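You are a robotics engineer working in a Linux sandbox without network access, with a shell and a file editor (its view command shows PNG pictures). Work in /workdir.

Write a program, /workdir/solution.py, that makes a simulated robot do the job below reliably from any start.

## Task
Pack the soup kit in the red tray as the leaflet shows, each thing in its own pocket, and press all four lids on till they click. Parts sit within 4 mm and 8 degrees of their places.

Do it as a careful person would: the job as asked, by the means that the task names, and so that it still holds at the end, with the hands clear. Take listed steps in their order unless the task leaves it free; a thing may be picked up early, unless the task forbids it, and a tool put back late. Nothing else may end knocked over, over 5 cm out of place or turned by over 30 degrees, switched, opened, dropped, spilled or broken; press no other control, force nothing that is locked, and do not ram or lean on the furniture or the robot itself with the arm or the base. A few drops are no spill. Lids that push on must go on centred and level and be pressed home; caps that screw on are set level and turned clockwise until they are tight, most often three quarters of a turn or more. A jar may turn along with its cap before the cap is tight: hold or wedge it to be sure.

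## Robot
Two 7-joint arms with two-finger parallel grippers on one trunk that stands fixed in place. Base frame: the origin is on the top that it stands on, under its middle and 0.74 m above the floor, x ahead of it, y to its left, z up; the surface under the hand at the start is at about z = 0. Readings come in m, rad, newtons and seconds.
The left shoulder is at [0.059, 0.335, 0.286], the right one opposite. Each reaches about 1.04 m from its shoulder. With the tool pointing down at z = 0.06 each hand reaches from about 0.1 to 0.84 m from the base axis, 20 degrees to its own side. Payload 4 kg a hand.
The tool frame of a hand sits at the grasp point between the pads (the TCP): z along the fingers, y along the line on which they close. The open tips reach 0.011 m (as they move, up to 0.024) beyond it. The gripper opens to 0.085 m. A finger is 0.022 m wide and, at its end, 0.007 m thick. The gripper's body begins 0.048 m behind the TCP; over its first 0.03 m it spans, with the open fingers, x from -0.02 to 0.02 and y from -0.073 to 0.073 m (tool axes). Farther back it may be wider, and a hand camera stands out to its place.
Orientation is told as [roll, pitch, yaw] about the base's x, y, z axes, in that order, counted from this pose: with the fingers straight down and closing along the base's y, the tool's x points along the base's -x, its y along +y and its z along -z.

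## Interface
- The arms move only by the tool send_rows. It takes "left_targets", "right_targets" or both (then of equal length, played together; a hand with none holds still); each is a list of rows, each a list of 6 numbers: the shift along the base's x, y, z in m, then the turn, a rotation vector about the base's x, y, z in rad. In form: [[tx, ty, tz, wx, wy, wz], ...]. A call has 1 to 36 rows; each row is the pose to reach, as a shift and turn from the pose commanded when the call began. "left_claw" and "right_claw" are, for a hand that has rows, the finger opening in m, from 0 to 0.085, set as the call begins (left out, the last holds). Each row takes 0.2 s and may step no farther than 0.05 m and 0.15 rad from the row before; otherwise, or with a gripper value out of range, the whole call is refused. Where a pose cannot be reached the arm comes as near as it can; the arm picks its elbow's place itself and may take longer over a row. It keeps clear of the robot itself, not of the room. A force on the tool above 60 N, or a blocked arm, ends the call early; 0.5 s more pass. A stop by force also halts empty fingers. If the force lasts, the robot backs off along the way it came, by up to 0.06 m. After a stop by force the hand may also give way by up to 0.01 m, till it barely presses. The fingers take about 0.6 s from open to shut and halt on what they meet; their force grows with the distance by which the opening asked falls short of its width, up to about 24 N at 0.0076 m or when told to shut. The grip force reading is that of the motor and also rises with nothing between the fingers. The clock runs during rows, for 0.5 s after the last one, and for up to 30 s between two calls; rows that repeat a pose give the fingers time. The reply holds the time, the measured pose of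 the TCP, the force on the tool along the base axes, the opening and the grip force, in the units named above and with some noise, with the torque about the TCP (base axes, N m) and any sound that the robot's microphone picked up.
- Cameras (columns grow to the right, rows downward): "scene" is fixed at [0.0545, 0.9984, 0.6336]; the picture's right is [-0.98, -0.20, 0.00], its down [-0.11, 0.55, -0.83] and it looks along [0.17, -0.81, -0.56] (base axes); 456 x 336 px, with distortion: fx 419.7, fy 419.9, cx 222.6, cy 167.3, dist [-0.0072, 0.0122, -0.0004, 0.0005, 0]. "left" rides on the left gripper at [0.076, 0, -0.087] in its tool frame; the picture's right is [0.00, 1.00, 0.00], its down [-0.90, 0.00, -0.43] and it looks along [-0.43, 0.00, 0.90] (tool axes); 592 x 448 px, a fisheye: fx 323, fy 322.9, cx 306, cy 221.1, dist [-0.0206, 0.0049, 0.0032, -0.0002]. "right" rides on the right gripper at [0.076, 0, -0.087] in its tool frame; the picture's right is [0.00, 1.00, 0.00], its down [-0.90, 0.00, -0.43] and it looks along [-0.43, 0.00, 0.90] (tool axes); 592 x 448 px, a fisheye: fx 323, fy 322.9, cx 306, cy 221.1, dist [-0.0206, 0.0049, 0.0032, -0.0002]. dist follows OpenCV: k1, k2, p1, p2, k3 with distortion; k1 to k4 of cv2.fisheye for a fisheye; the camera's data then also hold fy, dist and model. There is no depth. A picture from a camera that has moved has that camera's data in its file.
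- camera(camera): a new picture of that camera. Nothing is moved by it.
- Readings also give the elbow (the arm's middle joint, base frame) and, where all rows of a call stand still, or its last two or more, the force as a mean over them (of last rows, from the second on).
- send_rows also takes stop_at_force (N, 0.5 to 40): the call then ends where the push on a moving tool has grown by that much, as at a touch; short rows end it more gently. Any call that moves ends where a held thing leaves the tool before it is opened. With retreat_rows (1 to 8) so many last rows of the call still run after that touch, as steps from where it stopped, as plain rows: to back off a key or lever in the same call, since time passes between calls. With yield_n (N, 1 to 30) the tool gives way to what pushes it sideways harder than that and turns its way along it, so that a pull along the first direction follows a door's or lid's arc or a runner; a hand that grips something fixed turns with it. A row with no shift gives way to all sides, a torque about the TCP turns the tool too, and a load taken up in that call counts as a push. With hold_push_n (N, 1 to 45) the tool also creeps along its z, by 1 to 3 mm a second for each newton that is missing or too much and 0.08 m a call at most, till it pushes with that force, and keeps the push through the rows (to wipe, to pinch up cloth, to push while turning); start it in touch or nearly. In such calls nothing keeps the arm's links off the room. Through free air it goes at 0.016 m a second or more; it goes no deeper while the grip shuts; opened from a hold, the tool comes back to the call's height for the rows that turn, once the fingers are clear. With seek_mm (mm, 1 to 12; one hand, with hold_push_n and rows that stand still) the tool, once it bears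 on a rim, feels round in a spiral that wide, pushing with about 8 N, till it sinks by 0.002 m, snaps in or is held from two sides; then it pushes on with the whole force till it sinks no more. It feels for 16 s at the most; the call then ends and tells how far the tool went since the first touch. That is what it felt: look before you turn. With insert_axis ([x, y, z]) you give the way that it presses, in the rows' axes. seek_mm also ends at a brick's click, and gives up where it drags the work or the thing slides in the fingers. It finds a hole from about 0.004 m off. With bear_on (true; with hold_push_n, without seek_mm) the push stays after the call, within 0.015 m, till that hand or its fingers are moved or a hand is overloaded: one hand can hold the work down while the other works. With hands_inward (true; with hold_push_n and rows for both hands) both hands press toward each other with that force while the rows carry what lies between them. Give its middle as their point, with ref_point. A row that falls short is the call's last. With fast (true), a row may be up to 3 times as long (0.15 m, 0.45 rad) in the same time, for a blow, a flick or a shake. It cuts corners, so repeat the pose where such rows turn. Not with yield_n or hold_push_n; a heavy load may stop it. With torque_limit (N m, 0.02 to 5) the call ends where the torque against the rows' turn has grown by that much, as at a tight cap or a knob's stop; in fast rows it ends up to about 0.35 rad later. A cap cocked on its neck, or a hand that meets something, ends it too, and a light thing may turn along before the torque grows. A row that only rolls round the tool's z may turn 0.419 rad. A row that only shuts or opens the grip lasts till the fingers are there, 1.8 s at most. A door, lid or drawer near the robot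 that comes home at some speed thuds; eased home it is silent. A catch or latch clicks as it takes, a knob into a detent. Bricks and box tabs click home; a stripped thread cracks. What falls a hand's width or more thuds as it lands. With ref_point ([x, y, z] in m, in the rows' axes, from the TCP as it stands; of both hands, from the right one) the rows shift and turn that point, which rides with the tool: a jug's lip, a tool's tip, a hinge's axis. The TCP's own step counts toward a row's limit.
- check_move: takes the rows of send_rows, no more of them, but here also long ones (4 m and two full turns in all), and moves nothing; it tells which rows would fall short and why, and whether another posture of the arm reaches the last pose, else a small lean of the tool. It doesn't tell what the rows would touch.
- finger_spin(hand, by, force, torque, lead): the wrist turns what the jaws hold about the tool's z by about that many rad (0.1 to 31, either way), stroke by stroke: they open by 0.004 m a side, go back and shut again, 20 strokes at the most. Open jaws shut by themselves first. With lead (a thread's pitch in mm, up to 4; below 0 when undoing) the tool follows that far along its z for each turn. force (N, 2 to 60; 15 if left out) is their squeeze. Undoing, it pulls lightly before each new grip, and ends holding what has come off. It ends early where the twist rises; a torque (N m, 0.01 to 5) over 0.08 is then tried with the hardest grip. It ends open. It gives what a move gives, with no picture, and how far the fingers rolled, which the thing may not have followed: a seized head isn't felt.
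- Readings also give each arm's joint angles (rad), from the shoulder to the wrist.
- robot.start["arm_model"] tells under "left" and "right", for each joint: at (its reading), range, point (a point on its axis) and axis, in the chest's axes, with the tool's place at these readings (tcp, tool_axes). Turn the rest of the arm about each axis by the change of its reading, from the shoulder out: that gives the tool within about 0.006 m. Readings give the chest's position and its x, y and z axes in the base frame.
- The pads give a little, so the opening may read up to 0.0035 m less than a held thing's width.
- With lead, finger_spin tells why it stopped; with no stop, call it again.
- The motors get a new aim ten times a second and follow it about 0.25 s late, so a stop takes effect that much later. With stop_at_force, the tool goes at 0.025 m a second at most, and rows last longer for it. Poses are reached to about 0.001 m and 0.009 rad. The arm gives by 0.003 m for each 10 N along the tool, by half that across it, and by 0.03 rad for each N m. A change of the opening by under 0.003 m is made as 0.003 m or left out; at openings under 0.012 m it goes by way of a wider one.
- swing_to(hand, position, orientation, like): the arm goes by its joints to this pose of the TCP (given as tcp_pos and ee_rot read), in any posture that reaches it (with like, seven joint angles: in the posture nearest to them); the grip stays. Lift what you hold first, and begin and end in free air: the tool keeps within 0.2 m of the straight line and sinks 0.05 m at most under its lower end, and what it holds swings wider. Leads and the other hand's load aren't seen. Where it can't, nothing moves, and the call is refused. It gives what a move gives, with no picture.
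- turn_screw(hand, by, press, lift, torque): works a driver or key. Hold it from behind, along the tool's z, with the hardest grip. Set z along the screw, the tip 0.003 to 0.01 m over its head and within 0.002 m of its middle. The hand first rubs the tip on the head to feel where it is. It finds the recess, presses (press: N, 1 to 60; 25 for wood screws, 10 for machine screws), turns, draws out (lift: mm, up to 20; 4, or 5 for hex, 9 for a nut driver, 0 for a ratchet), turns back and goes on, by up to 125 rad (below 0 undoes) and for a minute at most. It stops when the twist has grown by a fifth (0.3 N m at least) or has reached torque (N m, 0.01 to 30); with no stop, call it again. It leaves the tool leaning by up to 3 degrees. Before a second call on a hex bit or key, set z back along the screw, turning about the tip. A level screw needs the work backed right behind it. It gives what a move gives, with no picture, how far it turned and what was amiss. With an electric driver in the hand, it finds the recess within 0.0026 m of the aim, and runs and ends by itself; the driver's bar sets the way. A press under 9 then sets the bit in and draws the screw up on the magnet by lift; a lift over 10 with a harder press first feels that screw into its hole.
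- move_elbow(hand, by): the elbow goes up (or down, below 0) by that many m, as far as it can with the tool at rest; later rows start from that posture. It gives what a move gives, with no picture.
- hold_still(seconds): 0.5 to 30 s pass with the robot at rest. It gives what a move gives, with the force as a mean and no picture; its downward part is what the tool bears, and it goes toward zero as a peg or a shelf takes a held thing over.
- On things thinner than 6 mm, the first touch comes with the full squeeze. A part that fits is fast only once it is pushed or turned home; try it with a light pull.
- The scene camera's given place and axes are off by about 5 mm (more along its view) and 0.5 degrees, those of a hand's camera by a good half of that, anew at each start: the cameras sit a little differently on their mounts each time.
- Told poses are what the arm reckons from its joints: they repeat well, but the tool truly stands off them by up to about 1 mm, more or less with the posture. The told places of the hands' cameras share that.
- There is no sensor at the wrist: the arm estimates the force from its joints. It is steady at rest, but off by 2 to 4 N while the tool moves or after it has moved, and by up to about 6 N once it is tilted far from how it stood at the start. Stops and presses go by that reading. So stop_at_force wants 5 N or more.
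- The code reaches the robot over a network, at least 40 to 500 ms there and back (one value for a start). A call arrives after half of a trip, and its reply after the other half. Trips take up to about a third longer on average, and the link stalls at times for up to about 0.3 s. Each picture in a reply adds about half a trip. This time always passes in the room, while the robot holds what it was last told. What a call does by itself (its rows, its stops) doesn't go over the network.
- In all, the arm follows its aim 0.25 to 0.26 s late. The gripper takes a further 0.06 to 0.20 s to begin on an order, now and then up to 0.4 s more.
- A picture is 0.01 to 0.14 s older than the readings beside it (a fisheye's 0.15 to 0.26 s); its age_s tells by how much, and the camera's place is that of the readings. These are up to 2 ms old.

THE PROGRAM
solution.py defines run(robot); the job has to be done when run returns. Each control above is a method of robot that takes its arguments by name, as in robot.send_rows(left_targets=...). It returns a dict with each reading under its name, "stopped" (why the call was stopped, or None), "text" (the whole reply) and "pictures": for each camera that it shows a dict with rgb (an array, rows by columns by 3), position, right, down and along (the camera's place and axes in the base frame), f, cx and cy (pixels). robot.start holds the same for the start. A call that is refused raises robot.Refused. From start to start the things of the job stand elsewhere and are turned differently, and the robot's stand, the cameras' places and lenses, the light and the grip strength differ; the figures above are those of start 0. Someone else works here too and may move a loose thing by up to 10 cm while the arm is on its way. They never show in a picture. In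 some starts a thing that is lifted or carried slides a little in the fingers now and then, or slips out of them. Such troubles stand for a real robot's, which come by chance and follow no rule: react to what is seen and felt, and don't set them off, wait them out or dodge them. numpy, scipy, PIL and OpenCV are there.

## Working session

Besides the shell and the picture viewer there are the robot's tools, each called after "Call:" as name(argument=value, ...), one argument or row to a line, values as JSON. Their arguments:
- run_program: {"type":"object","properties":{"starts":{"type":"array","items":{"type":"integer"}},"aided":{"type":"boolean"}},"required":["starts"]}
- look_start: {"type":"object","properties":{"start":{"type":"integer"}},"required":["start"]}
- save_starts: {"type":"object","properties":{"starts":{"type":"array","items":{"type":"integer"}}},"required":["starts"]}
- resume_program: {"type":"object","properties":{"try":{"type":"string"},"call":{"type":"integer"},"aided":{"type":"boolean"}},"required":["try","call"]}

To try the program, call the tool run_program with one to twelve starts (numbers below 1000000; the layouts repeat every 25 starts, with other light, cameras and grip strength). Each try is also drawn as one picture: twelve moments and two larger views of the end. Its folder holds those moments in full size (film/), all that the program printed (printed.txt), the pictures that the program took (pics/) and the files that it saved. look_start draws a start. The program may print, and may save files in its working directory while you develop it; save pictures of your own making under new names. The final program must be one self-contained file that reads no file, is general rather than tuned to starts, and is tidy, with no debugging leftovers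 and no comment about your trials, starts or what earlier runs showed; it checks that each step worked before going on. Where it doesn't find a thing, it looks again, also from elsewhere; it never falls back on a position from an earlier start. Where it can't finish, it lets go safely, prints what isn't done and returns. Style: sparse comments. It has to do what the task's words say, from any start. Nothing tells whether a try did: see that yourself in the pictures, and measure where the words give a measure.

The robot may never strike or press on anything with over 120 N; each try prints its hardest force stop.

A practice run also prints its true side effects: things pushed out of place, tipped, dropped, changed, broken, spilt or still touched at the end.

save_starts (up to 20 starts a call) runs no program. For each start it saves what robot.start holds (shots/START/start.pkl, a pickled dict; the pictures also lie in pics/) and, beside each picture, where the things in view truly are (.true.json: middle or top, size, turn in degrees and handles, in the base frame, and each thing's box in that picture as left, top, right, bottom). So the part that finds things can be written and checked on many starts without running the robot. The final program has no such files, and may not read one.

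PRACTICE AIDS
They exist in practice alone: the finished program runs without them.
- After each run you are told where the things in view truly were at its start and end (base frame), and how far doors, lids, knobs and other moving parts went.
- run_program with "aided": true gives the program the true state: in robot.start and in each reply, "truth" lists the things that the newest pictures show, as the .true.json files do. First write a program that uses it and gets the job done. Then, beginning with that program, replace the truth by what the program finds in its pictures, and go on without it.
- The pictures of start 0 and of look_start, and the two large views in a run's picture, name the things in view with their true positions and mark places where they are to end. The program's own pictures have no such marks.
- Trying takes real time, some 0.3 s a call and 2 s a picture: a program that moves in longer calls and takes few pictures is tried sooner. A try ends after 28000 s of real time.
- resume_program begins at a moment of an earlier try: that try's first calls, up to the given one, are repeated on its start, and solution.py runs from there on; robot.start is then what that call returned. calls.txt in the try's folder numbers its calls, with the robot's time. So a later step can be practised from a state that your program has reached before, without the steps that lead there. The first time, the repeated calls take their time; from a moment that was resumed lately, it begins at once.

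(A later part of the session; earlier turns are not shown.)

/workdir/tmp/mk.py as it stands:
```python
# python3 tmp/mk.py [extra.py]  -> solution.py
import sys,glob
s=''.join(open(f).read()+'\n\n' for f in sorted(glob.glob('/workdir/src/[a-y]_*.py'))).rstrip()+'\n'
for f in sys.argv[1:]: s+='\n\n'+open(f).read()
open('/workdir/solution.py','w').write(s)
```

```bash
cd /workdir && sed -n 12,90p runs/048_start21/log.txt | cut -c1-200; cat runs/048_start21/texts.txt | cut -c1-250 | tail
```

```text
  94  858.2   pick <pot lid [271.5  79.5  14.5] tilt 0 yaw 0 s0.76> <right off [ 0.   0.  19.4] pitch 0> [271.5  79.5  33.9] ax(yaw 180 slant 0)
  95  860.6    grip 58.0 -> at [194.9  79.1  97.3] ax(yaw 180 slant 0) F [ 0.5 -0.8  0.4] open 58.3/0.0N 
 101  866.8    settle err [-0.4 -0.2 -0.2] 
 103  867.5    fit in pick <pot lid [271.1  78.4  14.5] tilt 0 yaw 0 s0.53> moved [-0.4 -1.2  0. ] colour 0.00  | true pot lid [-0.1 -0.4  0.5]
 103  867.5      strays <egg [327.1 161.4  30.8] tilt 0 yaw 0 s0.30>
 104  874.4    lower True to [271.5  79.5  33.9] at [271.9  79.4  34.4] ax(yaw 180 slant 0) F [ 1.  -0.6 -0.1] open 58.3/0.0N 
 104  874.4    settle err [ 0.4 -0.1  0.5] 
 105  876.2    grip 0.0 -> at [271.8  79.5  34.4] ax(yaw -180 slant 0) F [ 1.2 -0.7 -0.4] open 45.5/40.7N 
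 106  878.3   turn_over
 107  880.3    grip 58.0 -> at [330.5 539.9 299.8] ax(yaw -90 slant 6) F [1.4 0.1 1.5] open 58.3/0.0N 
 116  919.2    grip 0.0 -> at [400.9  39.5 280.2] ax(yaw -180 slant 90) F [ 1.9 -0.7 -0.9] open 45.1/40.5N 
 117  920.9    grip 58.0 -> at [400.7  -0.3 280.4] ax(yaw 74 slant 90) F [ 1.4 -1.1 -0.7] open 58.1/0.1N 
 122  941.6  PRINT Trouble: flipped
 122  941.6  recover
 122  941.6   set_aside <pot lid [271.5  79.5  14.5] tilt 0 yaw 0 s0.76>
 123  946.2     settle err [ 0.   0.2 -0.9] 
 123  946.2    bring [[290.   10.   34.4], ax(yaw 180 slant 0)] 
 125  952.9    lower True to [290.   10.   34.4] at [290.4   9.8  35.1] ax(yaw -180 slant 0) F [2.2 0.1 0.4] open 45.1/40.2N 
 125  952.9    let_go
 126  954.9     grip 50.0 -> at [290.4   9.8  35.1] ax(yaw -180 slant 0) F [2.2 0.1 0.3] open 50.4/0.0N 
 128  959.4   grip 55.4 -> at [290.1   9.7  83.5] ax(yaw -180 slant 0) F [-0.1 -1.7  1.5] open 55.2/0.0N 
 129  960.9  survey [-12.1  17.6   0. ]
 132  967.9   grip 85.0 -> at [329.9 540.4 299.8] ax(yaw -90 slant 6) F [ 1.5 -3.   0.2] open 85.1/0.0N 
 133  969.8   grip 85.0 -> at [ 399.6 -400.5  299.6] ax(yaw 180 slant 0) F [ 0.7  1.6 -0.8] open 84.7/0.1N 
 194 1083.3     found 15 of 15 trli(419,-82,31)0.60 eg(437,486,21)0.84 li(312,553,13)0.81 blba(138,475,13)0.77 blba(155,311,13)0.74 to(390,332,22)0.71 blba(258,309,23)0.71 du(491,329,24)0.62 to(502,53
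 194 1083.3  transfer 4
 194 1083.3   plan [<left off [ 0.   0.  19.4] pitch 0>, [[291.5  10.   33.9], ax(yaw -135 slant 0)], True] 
 194 1083.3   use left
 195 1115.3   grip 58.0 -> at [318.1 385.8 216.7] ax(yaw -90 slant 14) F [ 0.5  0.7 -0.7] open 58.3/0.2N 
 199 1120.8   locate <pot lid [291.5  10.   14.5] tilt 0 yaw 0 s0.70> | true pot lid [-1.5 -0.   0.5] 
 199 1120.8   plan [<left off [ 0.   0.  19.4] pitch 0>, [[291.5  10.   33.9], ax(yaw -135 slant 0)], True] 
 199 1120.8   pick <pot lid [291.5  10.   14.5] tilt 0 yaw 0 s0.70> <left off [ 0.   0.  19.4] pitch 0> [291.5  10.   33.9] ax(yaw -135 slant 0)
 200 1123.1    grip 58.0 -> at [237.4 -43.9  97.7] ax(yaw -135 slant 0) F [ 0.7 -1.3  0.1] open 58.3/0.0N 
 201 1124.4    settle err [0.1 0.4 0.2] 
 203 1125.2    fit in pick <pot lid [291.6  11.   14.5] tilt 0 yaw 0 s0.73> moved [0.1 1.  0. ] colour 0.00  | true pot lid [-1.6 -1.   0.5]
 205 1132.4    lower True to [291.5  10.   33.9] at [291.1  10.4  33.8] ax(yaw -135 slant 0) F [0.2 1.3 0.5] open 58.3/0.0N 
 205 1132.4    settle err [-0.4  0.4 -0.1] 
 206 1134.3    grip 0.0 -> at [291.7  10.   34. ] ax(yaw -135 slant 0) F [ 0.7 -0.7 -0.5] open 45.1/40.3N 
 207 1136.5   press_on 4
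 210 1139.6    held pot lid true offset in tool [-0.8 -0.2 -0.2] open 45.1
 210 1139.6    fit in check_hold <pot lid [376.7 135.4 101.4] tilt 0 yaw -135 s0.69> moved [0.  0.  0.6] colour 0.00  | true pot lid [-0.7 -0.4 -0.4]
 210 1139.6    fit in aim <yellow pot [430.2 189.8  26. ] tilt 0 yaw 90 s0.90> moved [-0.3  1.   0. ] colour 0.16  | true yellow seasoning pot [-0.2 -0.8  0. ]
 213 1143.5     settle err [ 0.   0.1 -0.3] 
 213 1143.5    bring [[430.3 189.8  56.5], ax(yaw -135 slant 0)] 
 214 1146.3    lower True to [430.3 189.8  66.5] at [429.9 189.5  67.1] ax(yaw -135 slant 0) F [ 1.5 -1.7  1. ] open 45.1/40.8N 
 221 1152.9    settle err [ 0.  -0.4 -0.2] 
 222 1155.1    lower True to [430.3 189.8  59.5] at [430.4 189.8  59.7] ax(yaw -135 slant 0) F [2.8 0.  1.1] open 45.1/40.6N 
 225 1158.9    HEARD snap
 225 1158.9    let_go
 226 1161.5     grip 50.0 -> at [430.9 189.4  56.5] ax(yaw -135 slant 0) F [2.  0.5 0.1] open 49.9/0.1N 
225 send_rows ['heard: snap']
```

View /workdir/runs/048_start21/film.png

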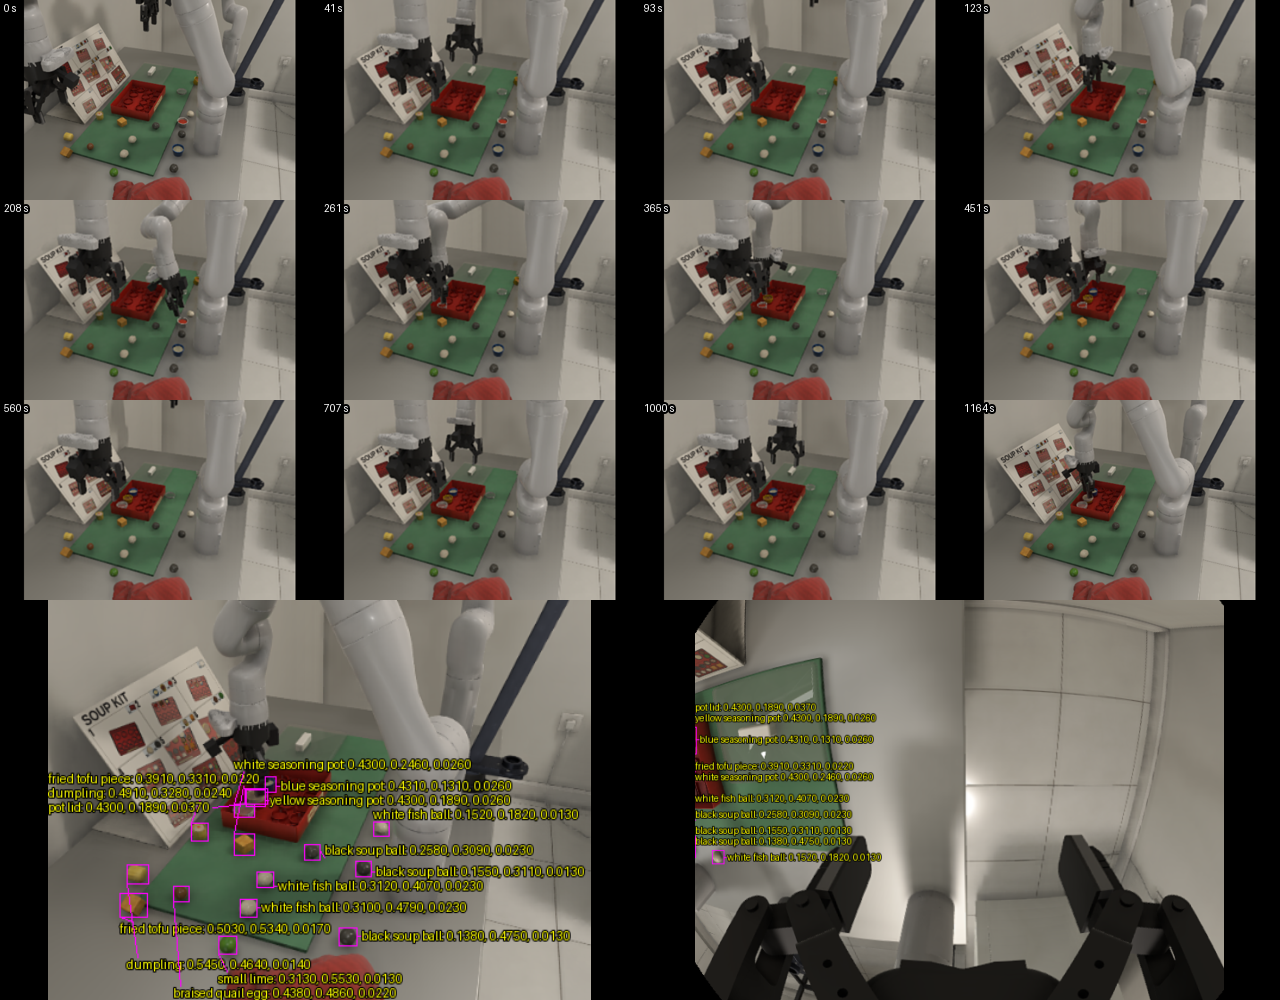

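```bash
cd /workdir && python3 tmp/mk.py tmp/dbg.py && rm -rf tmp/src_v5 && cp -r src tmp/src_v5
```

```text
(no output)
```

Call:
run_program(
  starts=[108,114,117,120,123,124,122,121],
)

```text
start 108: the program ran to its end; ended at 2319 s after 1102 calls; force stops 0; side effects: none; picture: runs/049_start108/film.png
truly, at the start (base frame, m): black soup ball middle [0.272, 0.235, 0.023], turned -153.0 degrees; black soup ball middle [0.229, 0.307, 0.023], turned -93.0 degrees; black soup ball middle [0.229, 0.382, 0.023], turned -78.0 degrees; white fish ball middle [0.138, 0.358, 0.013], turned 172.0 degrees; white fish ball middle [0.131, 0.259, 0.013], turned 133.0 degrees; white fish ball middle [0.31, 0.379, 0.023], turned -83.0 degrees; fried tofu piece middle [0.391, 0.231, 0.022], turned -115.0 degrees; fried tofu piece middle [0.412, 0.331, 0.022], turned -49.0 degrees; dumpling middle [0.472, 0.23, 0.024], turned -91.0 degrees; dumpling middle [0.537, 0.304, 0.015], turned 87.0 degrees; small lime middle [0.35, 0.299, 0.023], turned -62.0 degrees; braised quail egg middle [0.461, 0.353, 0.022], turned 76.0 degrees; white seasoning pot middle [0.221, 0.101, 0.023], turned -127.0 degrees; yellow seasoning pot middle [0.202, -0.009, 0.023], turned -33.0 degrees; blue seasoning pot middle [0.147, 0.166, 0.013], turned 68.0 degrees; pot lid middle [0.184, -0.1, 0.012], turned 139.0 degrees
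truly, at the end (base frame, m): black soup ball middle [0.364, 0.156, 0.026], turned 146.0 degrees; black soup ball middle [0.364, 0.114, 0.026], turned 178.0 degrees; black soup ball middle [0.364, 0.072, 0.026], turned -62.0 degrees; white fish ball middle [0.321, 0.071, 0.026], turned 143.0 degrees; white fish ball middle [0.321, 0.155, 0.026], turned 101.0 degrees; white fish ball middle [0.321, 0.114, 0.026], turned 159.0 degrees; fried tofu piece middle [0.324, -0.013, 0.025], turned -180.0 degrees; fried tofu piece middle [0.325, 0.028, 0.025], turned -90.0 degrees; dumpling middle [0.369, -0.013, 0.027], turned -75.0 degrees; dumpling middle [0.37, 0.03, 0.027], turned -46.0 degrees; small lime middle [0.412, -0.013, 0.026], turned -2.0 degrees; braised quail egg middle [0.446, -0.015, 0.025], turned -17.0 degrees; white seasoning pot middle [0.429, 0.146, 0.026], turned -155.0 degrees; yellow seasoning pot middle [0.43, 0.087, 0.026], turned -4.0 degrees; blue seasoning pot middle [0.429, 0.028, 0.026], turned 24.0 degrees; pot lid middle [0.429, 0.146, 0.037], turned 169.0 degrees
854 Trouble: the dumpling is not where it was
1102 The kit is packed and all four lids have clicked.
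calls 1102 t 2318.7 cpu 158

start 114: the program ran to its end; ended at 2221 s after 995 calls; force stops 0; side effects: none; picture: runs/049_start114/film.png
truly, at the start (base frame, m): black soup ball middle [0.137, 0.28, 0.013], turned 105.0 degrees; black soup ball middle [0.229, 0.407, 0.023], turned -93.0 degrees; black soup ball middle [0.229, 0.482, 0.023], turned -78.0 degrees; white fish ball middle [0.311, 0.335, 0.023], turned -89.0 degrees; white fish ball middle [0.152, 0.445, 0.013], turned -135.0 degrees; white fish ball middle [0.156, 0.342, 0.013], turned -36.0 degrees; fried tofu piece middle [0.38, 0.339, 0.022], turned 159.0 degrees; fried tofu piece middle [0.391, 0.404, 0.022], turned -99.0 degrees; dumpling middle [0.472, 0.33, 0.024], turned -91.0 degrees; dumpling middle [0.507, 0.424, 0.024], turned 66.0 degrees; small lime middle [0.384, 0.461, 0.023], turned 123.0 degrees; braised quail egg middle [0.543, 0.519, 0.011], turned 76.0 degrees; white seasoning pot middle [0.227, 0.22, 0.023], turned 141.0 degrees; yellow seasoning pot middle [0.221, 0.074, 0.023], turned -74.0 degrees; blue seasoning pot middle [0.138, 0.188, 0.013], turned -91.0 degrees; pot lid middle [0.254, -0.115, 0.015], turned -96.0 degrees
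truly, at the end (base frame, m): black soup ball middle [0.137, 0.28, 0.013], turned 105.0 degrees; black soup ball middle [0.229, 0.407, 0.023], turned -93.0 degrees; black soup ball middle [0.229, 0.482, 0.023], turned -78.0 degrees; white fish ball middle [0.311, 0.335, 0.023], turned -89.0 degrees; white fish ball middle [0.152, 0.445, 0.013], turned -135.0 degrees; white fish ball middle [0.156, 0.342, 0.013], turned -36.0 degrees; fried tofu piece middle [0.38, 0.339, 0.022], turned 159.0 degrees; fried tofu piece middle [0.391, 0.404, 0.022], turned -99.0 degrees; dumpling middle [0.472, 0.33, 0.024], turned -91.0 degrees; dumpling middle [0.507, 0.424, 0.024], turned 66.0 degrees; small lime middle [0.384, 0.461, 0.023], turned 123.0 degrees; braised quail egg middle [0.543, 0.519, 0.011], turned 76.0 degrees; white seasoning pot middle [0.431, 0.245, 0.026], turned 172.0 degrees; yellow seasoning pot middle [0.43, 0.189, 0.026], turned -89.0 degrees; blue seasoning pot middle [0.43, 0.13, 0.026], turned -75.0 degrees; pot lid middle [0.364, 0.172, 0.019], turned -149.0 degrees
201 Trouble: stopped in row 18 (left hand): the held thing left the tool; the commanded pose is now the measured one
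266 Trouble: the pot lid is out of reach
332 Trouble: the pot lid is out of reach
398 Trouble: the pot lid is out of reach
464 Trouble: the pot lid is out of reach
530 Trouble: the pot lid is out of reach
596 Trouble: the pot lid is out of reach
662 Trouble: the pot lid is out of reach
728 Trouble: the pot lid is out of reach
794 Trouble: the pot lid is out of reach
860 Trouble: the pot lid is out of reach
926 Trouble: the pot lid is out of reach
992 Trouble: the pot lid is out of reach
995 Not done: pot lid, pot lid, pot lid, white ball, white ball, white ball, black ball, black ball, black ball, tofu, tofu, dumpling, dumpling, lime, egg, tray lid
calls 995 t 2221.2 cpu 542

start 117: the program ran to its end; ended at 1522 s after 820 calls; force stops 0; side effects: none; picture: runs/049_start117/film.png
truly, at the start (base frame, m): black soup ball middle [0.144, 0.274, 0.013], turned -67.0 degrees; black soup ball middle [0.229, 0.257, 0.023], turned -93.0 degrees; black soup ball middle [0.229, 0.332, 0.023], turned -78.0 degrees; white fish ball middle [0.311, 0.185, 0.023], turned -89.0 degrees; white fish ball middle [0.132, 0.113, 0.013], turned -132.0 degrees; white fish ball middle [0.149, 0.227, 0.013], turned 6.0 degrees; fried tofu piece middle [0.419, 0.194, 0.022], turned -130.0 degrees; fried tofu piece middle [0.448, 0.322, 0.022], turned -91.0 degrees; dumpling middle [0.472, 0.18, 0.024], turned -91.0 degrees; dumpling middle [0.493, 0.231, 0.024], turned -89.0 degrees; small lime middle [0.378, 0.32, 0.023], turned 15.0 degrees; braised quail egg middle [0.488, 0.366, 0.022], turned 172.0 degrees; white seasoning pot middle [0.232, 0.02, 0.023], turned -90.0 degrees; yellow seasoning pot middle [0.168, -0.109, 0.013], turned 75.0 degrees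; blue seasoning pot middle [0.306, 0.263, 0.023], turned -62.0 degrees; pot lid middle [0.238, -0.066, 0.015], turned 164.0 degrees
truly, at the end (base frame, m): black soup ball middle [0.365, 0.021, 0.026], turned -115.0 degrees; black soup ball middle [0.366, 0.107, 0.026], turned 176.0 degrees; black soup ball middle [0.364, 0.064, 0.026], turned -47.0 degrees; white fish ball middle [0.322, 0.107, 0.026], turned -133.0 degrees; white fish ball middle [0.324, 0.063, 0.026], turned -117.0 degrees; white fish ball middle [0.324, 0.022, 0.026], turned 7.0 degrees; fried tofu piece middle [0.327, -0.062, 0.025], turned -180.0 degrees; fried tofu piece middle [0.327, -0.02, 0.025], turned -91.0 degrees; dumpling middle [0.372, -0.062, 0.027], turned -75.0 degrees; dumpling middle [0.371, -0.019, 0.027], turned -60.0 degrees; small lime middle [0.415, -0.064, 0.026], turned 0.0 degrees; braised quail egg middle [0.449, -0.064, 0.025], turned -109.0 degrees; white seasoning pot middle [0.43, 0.095, 0.026], turned -136.0 degrees; yellow seasoning pot middle [0.432, 0.038, 0.026], turned 91.0 degrees; blue seasoning pot middle [0.432, -0.021, 0.026], turned -33.0 degrees; pot lid middle [0.43, 0.095, 0.037], turned 120.0 degrees
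820 The kit is packed and all four lids have clicked.
calls 820 t 1521.9 cpu 106

start 120: the program ran to its end; ended at 2304 s after 1264 calls; force stops 0; side effects: none; picture: runs/049_start120/film.png
truly, at the start (base frame, m): black soup ball middle [0.176, 0.39, 0.013], turned -141.0 degrees; black soup ball middle [0.229, 0.407, 0.023], turned -93.0 degrees; black soup ball middle [0.229, 0.482, 0.023], turned -78.0 degrees; white fish ball middle [0.139, 0.461, 0.013], turned -161.0 degrees; white fish ball middle [0.312, 0.408, 0.023], turned -78.0 degrees; white fish ball middle [0.31, 0.479, 0.023], turned -83.0 degrees; fried tofu piece middle [0.391, 0.331, 0.022], turned -115.0 degrees; fried tofu piece middle [0.391, 0.404, 0.022], turned -99.0 degrees; dumpling middle [0.472, 0.33, 0.024], turned -91.0 degrees; dumpling middle [0.446, 0.387, 0.024], turned -115.0 degrees; small lime middle [0.154, 0.515, 0.013], turned 155.0 degrees; braised quail egg middle [0.47, 0.48, 0.022], turned -83.0 degrees; white seasoning pot middle [0.172, 0.293, 0.013], turned -97.0 degrees; yellow seasoning pot middle [0.168, 0.161, 0.013], turned -154.0 degrees; blue seasoning pot middle [0.252, 0.183, 0.023], turned -89.0 degrees; pot lid middle [0.258, 0.033, 0.015], turned 98.0 degrees
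truly, at the end (base frame, m): black soup ball middle [0.364, 0.216, 0.026], turned -158.0 degrees; black soup ball middle [0.364, 0.258, 0.026], turned -94.0 degrees; black soup ball middle [0.363, 0.174, 0.026], turned -138.0 degrees; white fish ball middle [0.321, 0.173, 0.026], turned 32.0 degrees; white fish ball middle [0.322, 0.256, 0.026], turned -1.0 degrees; white fish ball middle [0.322, 0.214, 0.026], turned -53.0 degrees; fried tofu piece middle [0.323, 0.09, 0.025], turned 180.0 degrees; fried tofu piece middle [0.325, 0.131, 0.025], turned -91.0 degrees; dumpling middle [0.37, 0.089, 0.027], turned -92.0 degrees; dumpling middle [0.37, 0.131, 0.027], turned -146.0 degrees; small lime middle [0.413, 0.088, 0.026], turned 124.0 degrees; braised quail egg middle [0.449, 0.088, 0.025], turned -13.0 degrees; white seasoning pot middle [0.43, 0.247, 0.026], turned -120.0 degrees; yellow seasoning pot middle [0.43, 0.189, 0.026], turned -158.0 degrees; blue seasoning pot middle [0.431, 0.131, 0.026], turned -74.0 degrees; pot lid middle [0.43, 0.247, 0.037], turned -16.0 degrees
125 Trouble: stopped in row 10 (right hand): the held thing left the tool; the commanded pose is now the measured one
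256 Trouble: stopped in row 4 (right hand): the held thing left the tool; the commanded pose is now the measured one
416 Trouble: the pot lid has slid in the fingers
1264 The kit is packed and all four lids have clicked.
calls 1264 t 2303.8 cpu 266

start 123: the program ran to its end; ended at 1751 s after 924 calls; force stops 0; side effects: none; picture: runs/049_start123/film.png
truly, at the start (base frame, m): black soup ball middle [0.314, 0.348, 0.023], turned -26.0 degrees; black soup ball middle [0.138, 0.176, 0.013], turned 116.0 degrees; black soup ball middle [0.23, 0.482, 0.023], turned -78.0 degrees; white fish ball middle [0.149, 0.467, 0.013], turned 95.0 degrees; white fish ball middle [0.312, 0.407, 0.023], turned -78.0 degrees; white fish ball middle [0.31, 0.479, 0.023], turned -83.0 degrees; fried tofu piece middle [0.417, 0.333, 0.022], turned 162.0 degrees; fried tofu piece middle [0.436, 0.426, 0.022], turned -40.0 degrees; dumpling middle [0.473, 0.33, 0.024], turned -91.0 degrees; dumpling middle [0.492, 0.408, 0.024], turned -50.0 degrees; small lime middle [0.39, 0.483, 0.023], turned -82.0 degrees; braised quail egg middle [0.483, 0.571, 0.011], turned -129.0 degrees; white seasoning pot middle [0.132, 0.239, 0.013], turned 65.0 degrees; yellow seasoning pot middle [0.169, 0.071, 0.013], turned -33.0 degrees; blue seasoning pot middle [0.143, 0.306, 0.013], turned -103.0 degrees; pot lid middle [0.234, 0.088, 0.015], turned 179.0 degrees
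truly, at the end (base frame, m): black soup ball middle [0.365, 0.258, 0.026], turned -88.0 degrees; black soup ball middle [0.366, 0.216, 0.026], turned 115.0 degrees; black soup ball middle [0.366, 0.174, 0.026], turned -127.0 degrees; white fish ball middle [0.323, 0.175, 0.026], turned -11.0 degrees; white fish ball middle [0.324, 0.257, 0.026], turned -2.0 degrees; white fish ball middle [0.324, 0.215, 0.026], turned -53.0 degrees; fried tofu piece middle [0.327, 0.09, 0.025], turned 90.0 degrees; fried tofu piece middle [0.326, 0.132, 0.025], turned 0.0 degrees; dumpling middle [0.371, 0.089, 0.027], turned -76.0 degrees; dumpling middle [0.372, 0.132, 0.027], turned -63.0 degrees; small lime middle [0.414, 0.089, 0.026], turned -98.0 degrees; braised quail egg middle [0.449, 0.086, 0.024], turned -65.0 degrees; white seasoning pot middle [0.432, 0.248, 0.026], turned 78.0 degrees; yellow seasoning pot middle [0.431, 0.189, 0.026], turned -64.0 degrees; blue seasoning pot middle [0.432, 0.132, 0.026], turned -105.0 degrees; pot lid middle [0.432, 0.248, 0.037], turned 89.0 degrees
924 The kit is packed and all four lids have clicked.
calls 924 t 1750.8 cpu 129

start 124: the program ran to its end; ended at 2121 s after 1006 calls; force stops 0; side effects: none; picture: runs/049_start124/film.png
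truly, at the start (base frame, m): black soup ball middle [0.164, 0.45, 0.013], turned 1.0 degrees; black soup ball middle [0.147, 0.243, 0.013], turned -1.0 degrees; black soup ball middle [0.229, 0.482, 0.023], turned -78.0 degrees; white fish ball middle [0.311, 0.335, 0.023], turned -89.0 degrees; white fish ball middle [0.312, 0.408, 0.023], turned -78.0 degrees; white fish ball middle [0.148, 0.358, 0.013], turned -159.0 degrees; fried tofu piece middle [0.391, 0.321, 0.022], turned 109.0 degrees; fried tofu piece middle [0.406, 0.453, 0.022], turned -72.0 degrees; dumpling middle [0.457, 0.356, 0.024], turned 107.0 degrees; dumpling middle [0.501, 0.413, 0.024], turned 61.0 degrees; small lime middle [0.387, 0.533, 0.013], turned -39.0 degrees; braised quail egg middle [0.507, 0.512, 0.022], turned -95.0 degrees; white seasoning pot middle [0.232, 0.17, 0.023], turned -90.0 degrees; yellow seasoning pot middle [0.179, -0.036, 0.018], turned -150.0 degrees; blue seasoning pot middle [0.22, 0.419, 0.023], turned 137.0 degrees; pot lid middle [0.26, -0.082, 0.015], turned 43.0 degrees
truly, at the end (base frame, m): black soup ball middle [0.367, 0.17, 0.026], turned -33.0 degrees; black soup ball middle [0.367, 0.254, 0.026], turned -59.0 degrees; black soup ball middle [0.367, 0.212, 0.026], turned -46.0 degrees; white fish ball middle [0.325, 0.254, 0.026], turned -133.0 degrees; white fish ball middle [0.325, 0.212, 0.026], turned 159.0 degrees; white fish ball middle [0.324, 0.171, 0.026], turned -147.0 degrees; fried tofu piece middle [0.328, 0.087, 0.025], turned 89.0 degrees; fried tofu piece middle [0.328, 0.129, 0.025], turned -90.0 degrees; dumpling middle [0.373, 0.085, 0.027], turned 122.0 degrees; dumpling middle [0.373, 0.128, 0.027], turned 46.0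 degrees; small lime middle [0.416, 0.085, 0.026], turned -71.0 degrees; braised quail egg middle [0.448, 0.085, 0.025], turned -14.0 degrees; white seasoning pot middle [0.434, 0.244, 0.026], turned -135.0 degrees; yellow seasoning pot middle [0.432, 0.186, 0.026], turned 178.0 degrees; blue seasoning pot middle [0.434, 0.128, 0.026], turned 88.0 degrees; pot lid middle [0.434, 0.244, 0.037], turned -47.0 degrees
1006 The kit is packed and all four lids have clicked.
calls 1006 t 2120.9 cpu 120

start 122: the program ran to its end; ended at 2110 s after 1016 calls; force stops 0; side effects: none; picture: runs/049_start122/film.png
truly, at the start (base frame, m): black soup ball middle [0.296, 0.247, 0.023], turned 165.0 degrees; black soup ball middle [0.229, 0.307, 0.023], turned -93.0 degrees; black soup ball middle [0.229, 0.382, 0.023], turned -78.0 degrees; white fish ball middle [0.136, 0.1, 0.013], turned 92.0 degrees; white fish ball middle [0.312, 0.308, 0.023], turned -78.0 degrees; white fish ball middle [0.31, 0.379, 0.023], turned -83.0 degrees; fried tofu piece middle [0.38, 0.25, 0.022], turned -115.0 degrees; fried tofu piece middle [0.474, 0.357, 0.022], turned 175.0 degrees; dumpling middle [0.454, 0.27, 0.024], turned -116.0 degrees; dumpling middle [0.479, 0.455, 0.014], turned 171.0 degrees; small lime middle [0.178, 0.429, 0.013], turned 71.0 degrees; braised quail egg middle [0.529, 0.313, 0.011], turned -131.0 degrees; white seasoning pot middle [0.165, 0.262, 0.013], turned -133.0 degrees; yellow seasoning pot middle [0.198, 0.053, 0.023], turned -15.0 degrees; blue seasoning pot middle [0.173, 0.172, 0.013], turned 99.0 degrees; pot lid middle [0.145, -0.054, 0.005], turned -149.0 degrees
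truly, at the end (base frame, m): black soup ball middle [0.366, 0.154, 0.026], turned 105.0 degrees; black soup ball middle [0.365, 0.112, 0.026], turned -170.0 degrees; black soup ball middle [0.363, 0.071, 0.026], turned -62.0 degrees; white fish ball middle [0.323, 0.113, 0.026], turned 108.0 degrees; white fish ball middle [0.323, 0.153, 0.026], turned -125.0 degrees; white fish ball middle [0.322, 0.071, 0.026], turned -127.0 degrees; fried tofu piece middle [0.326, -0.014, 0.025], turned 180.0 degrees; fried tofu piece middle [0.324, 0.029, 0.025], turned 180.0 degrees; dumpling middle [0.371, -0.013, 0.027], turned -102.0 degrees; dumpling middle [0.37, 0.029, 0.027], turned -120.0 degrees; small lime middle [0.414, -0.016, 0.026], turned 13.0 degrees; braised quail egg middle [0.448, -0.016, 0.024], turned -130.0 degrees; white seasoning pot middle [0.431, 0.143, 0.026], turned -94.0 degrees; yellow seasoning pot middle [0.431, 0.086, 0.026], turned -15.0 degrees; blue seasoning pot middle [0.43, 0.027, 0.026], turned 77.0 degrees; pot lid middle [0.431, 0.086, 0.037], turned -164.0 degrees
224 Trouble: stopped in row 5 (left hand): the held thing left the tool; the commanded pose is now the measured one
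1016 The kit is packed and all four lids have clicked.
calls 1016 t 2110.0 cpu 147

start 121: the program ran to its end; ended at 5036 s after 2554 calls; force stops 0; side effects: kt dumpling1 broken; picture: runs/049_start121/film.png
truly, at the start (base frame, m): black soup ball middle [0.258, 0.309, 0.023], turned -101.0 degrees; black soup ball middle [0.138, 0.475, 0.013], turned -84.0 degrees; black soup ball middle [0.155, 0.311, 0.013], turned -162.0 degrees; white fish ball middle [0.152, 0.182, 0.013], turned -178.0 degrees; white fish ball middle [0.312, 0.407, 0.023], turned -78.0 degrees; white fish ball middle [0.31, 0.479, 0.023], turned -83.0 degrees; fried tofu piece middle [0.391, 0.331, 0.022], turned -115.0 degrees; fried tofu piece middle [0.503, 0.534, 0.017], turned -98.0 degrees; dumpling middle [0.491, 0.328, 0.024], turned 131.0 degrees; dumpling middle [0.545, 0.464, 0.014], turned 101.0 degrees; small lime middle [0.313, 0.553, 0.013], turned 155.0 degrees; braised quail egg middle [0.438, 0.486, 0.022], turned -93.0 degrees; white seasoning pot middle [0.168, 0.249, 0.013], turned -75.0 degrees; yellow seasoning pot middle [0.179, -0.078, 0.018], turned 160.0 degrees; blue seasoning pot middle [0.146, 0.397, 0.013], turned 168.0 degrees; pot lid middle [0.119, 0.032, 0.005], turned 117.0 degrees
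truly, at the end (base frame, m): black soup ball middle [0.363, 0.257, 0.026], turned -26.0 degrees; black soup ball middle [0.365, 0.172, 0.026], turned -141.0 degrees; black soup ball middle [0.363, 0.215, 0.026], turned -172.0 degrees; white fish ball middle [0.323, 0.256, 0.026], turned 140.0 degrees; white fish ball middle [0.322, 0.216, 0.026], turned 161.0 degrees; white fish ball middle [0.322, 0.173, 0.026], turned -54.0 degrees; fried tofu piece middle [0.325, 0.089, 0.025], turned -180.0 degrees; fried tofu piece middle [0.325, 0.131, 0.025], turned -91.0 degrees; dumpling middle [0.37, 0.089, 0.027], turned 146.0 degrees; dumpling middle [0.359, 0.39, 0.024], turned 102.0 degrees; small lime middle [0.313, 0.553, 0.013], turned 155.0 degrees; braised quail egg middle [0.438, 0.486, 0.022], turned -93.0 degrees; white seasoning pot middle [0.431, 0.247, 0.026], turned -30.0 degrees; yellow seasoning pot middle [0.432, 0.189, 0.026], turned 130.0 degrees; blue seasoning pot middle [0.432, 0.13, 0.026], turned -177.0 degrees; pot lid middle [0.432, 0.189, 0.037], turned 102.0 degrees
868 Trouble: stopped in row 3 (left hand): the held thing left the tool; the commanded pose is now the measured one
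1055 Trouble: the dumpling is not where it was
1168 Trouble: stopped in row 3 (left hand): the held thing left the tool; the commanded pose is now the measured one
1322 Trouble: the dumpling was missed
1484 Trouble: stopped in row 3 (left hand): the held thing left the tool; the commanded pose is now the measured one
1657 Trouble: the dumpling is not where it was
1780 Trouble: the dumpling is not where it was
1915 Trouble: the dumpling is not where it was
2038 Trouble: the dumpling is not where it was
2166 Trouble: the dumpling is not where it was
2292 Trouble: the dumpling is not where it was
2415 Trouble: the dumpling is not where it was
2552 Trouble: the dumpling has moved
2554 Not done: dumpling, lime, egg, tray lid
calls 2554 t 5035.5 cpu 417
```

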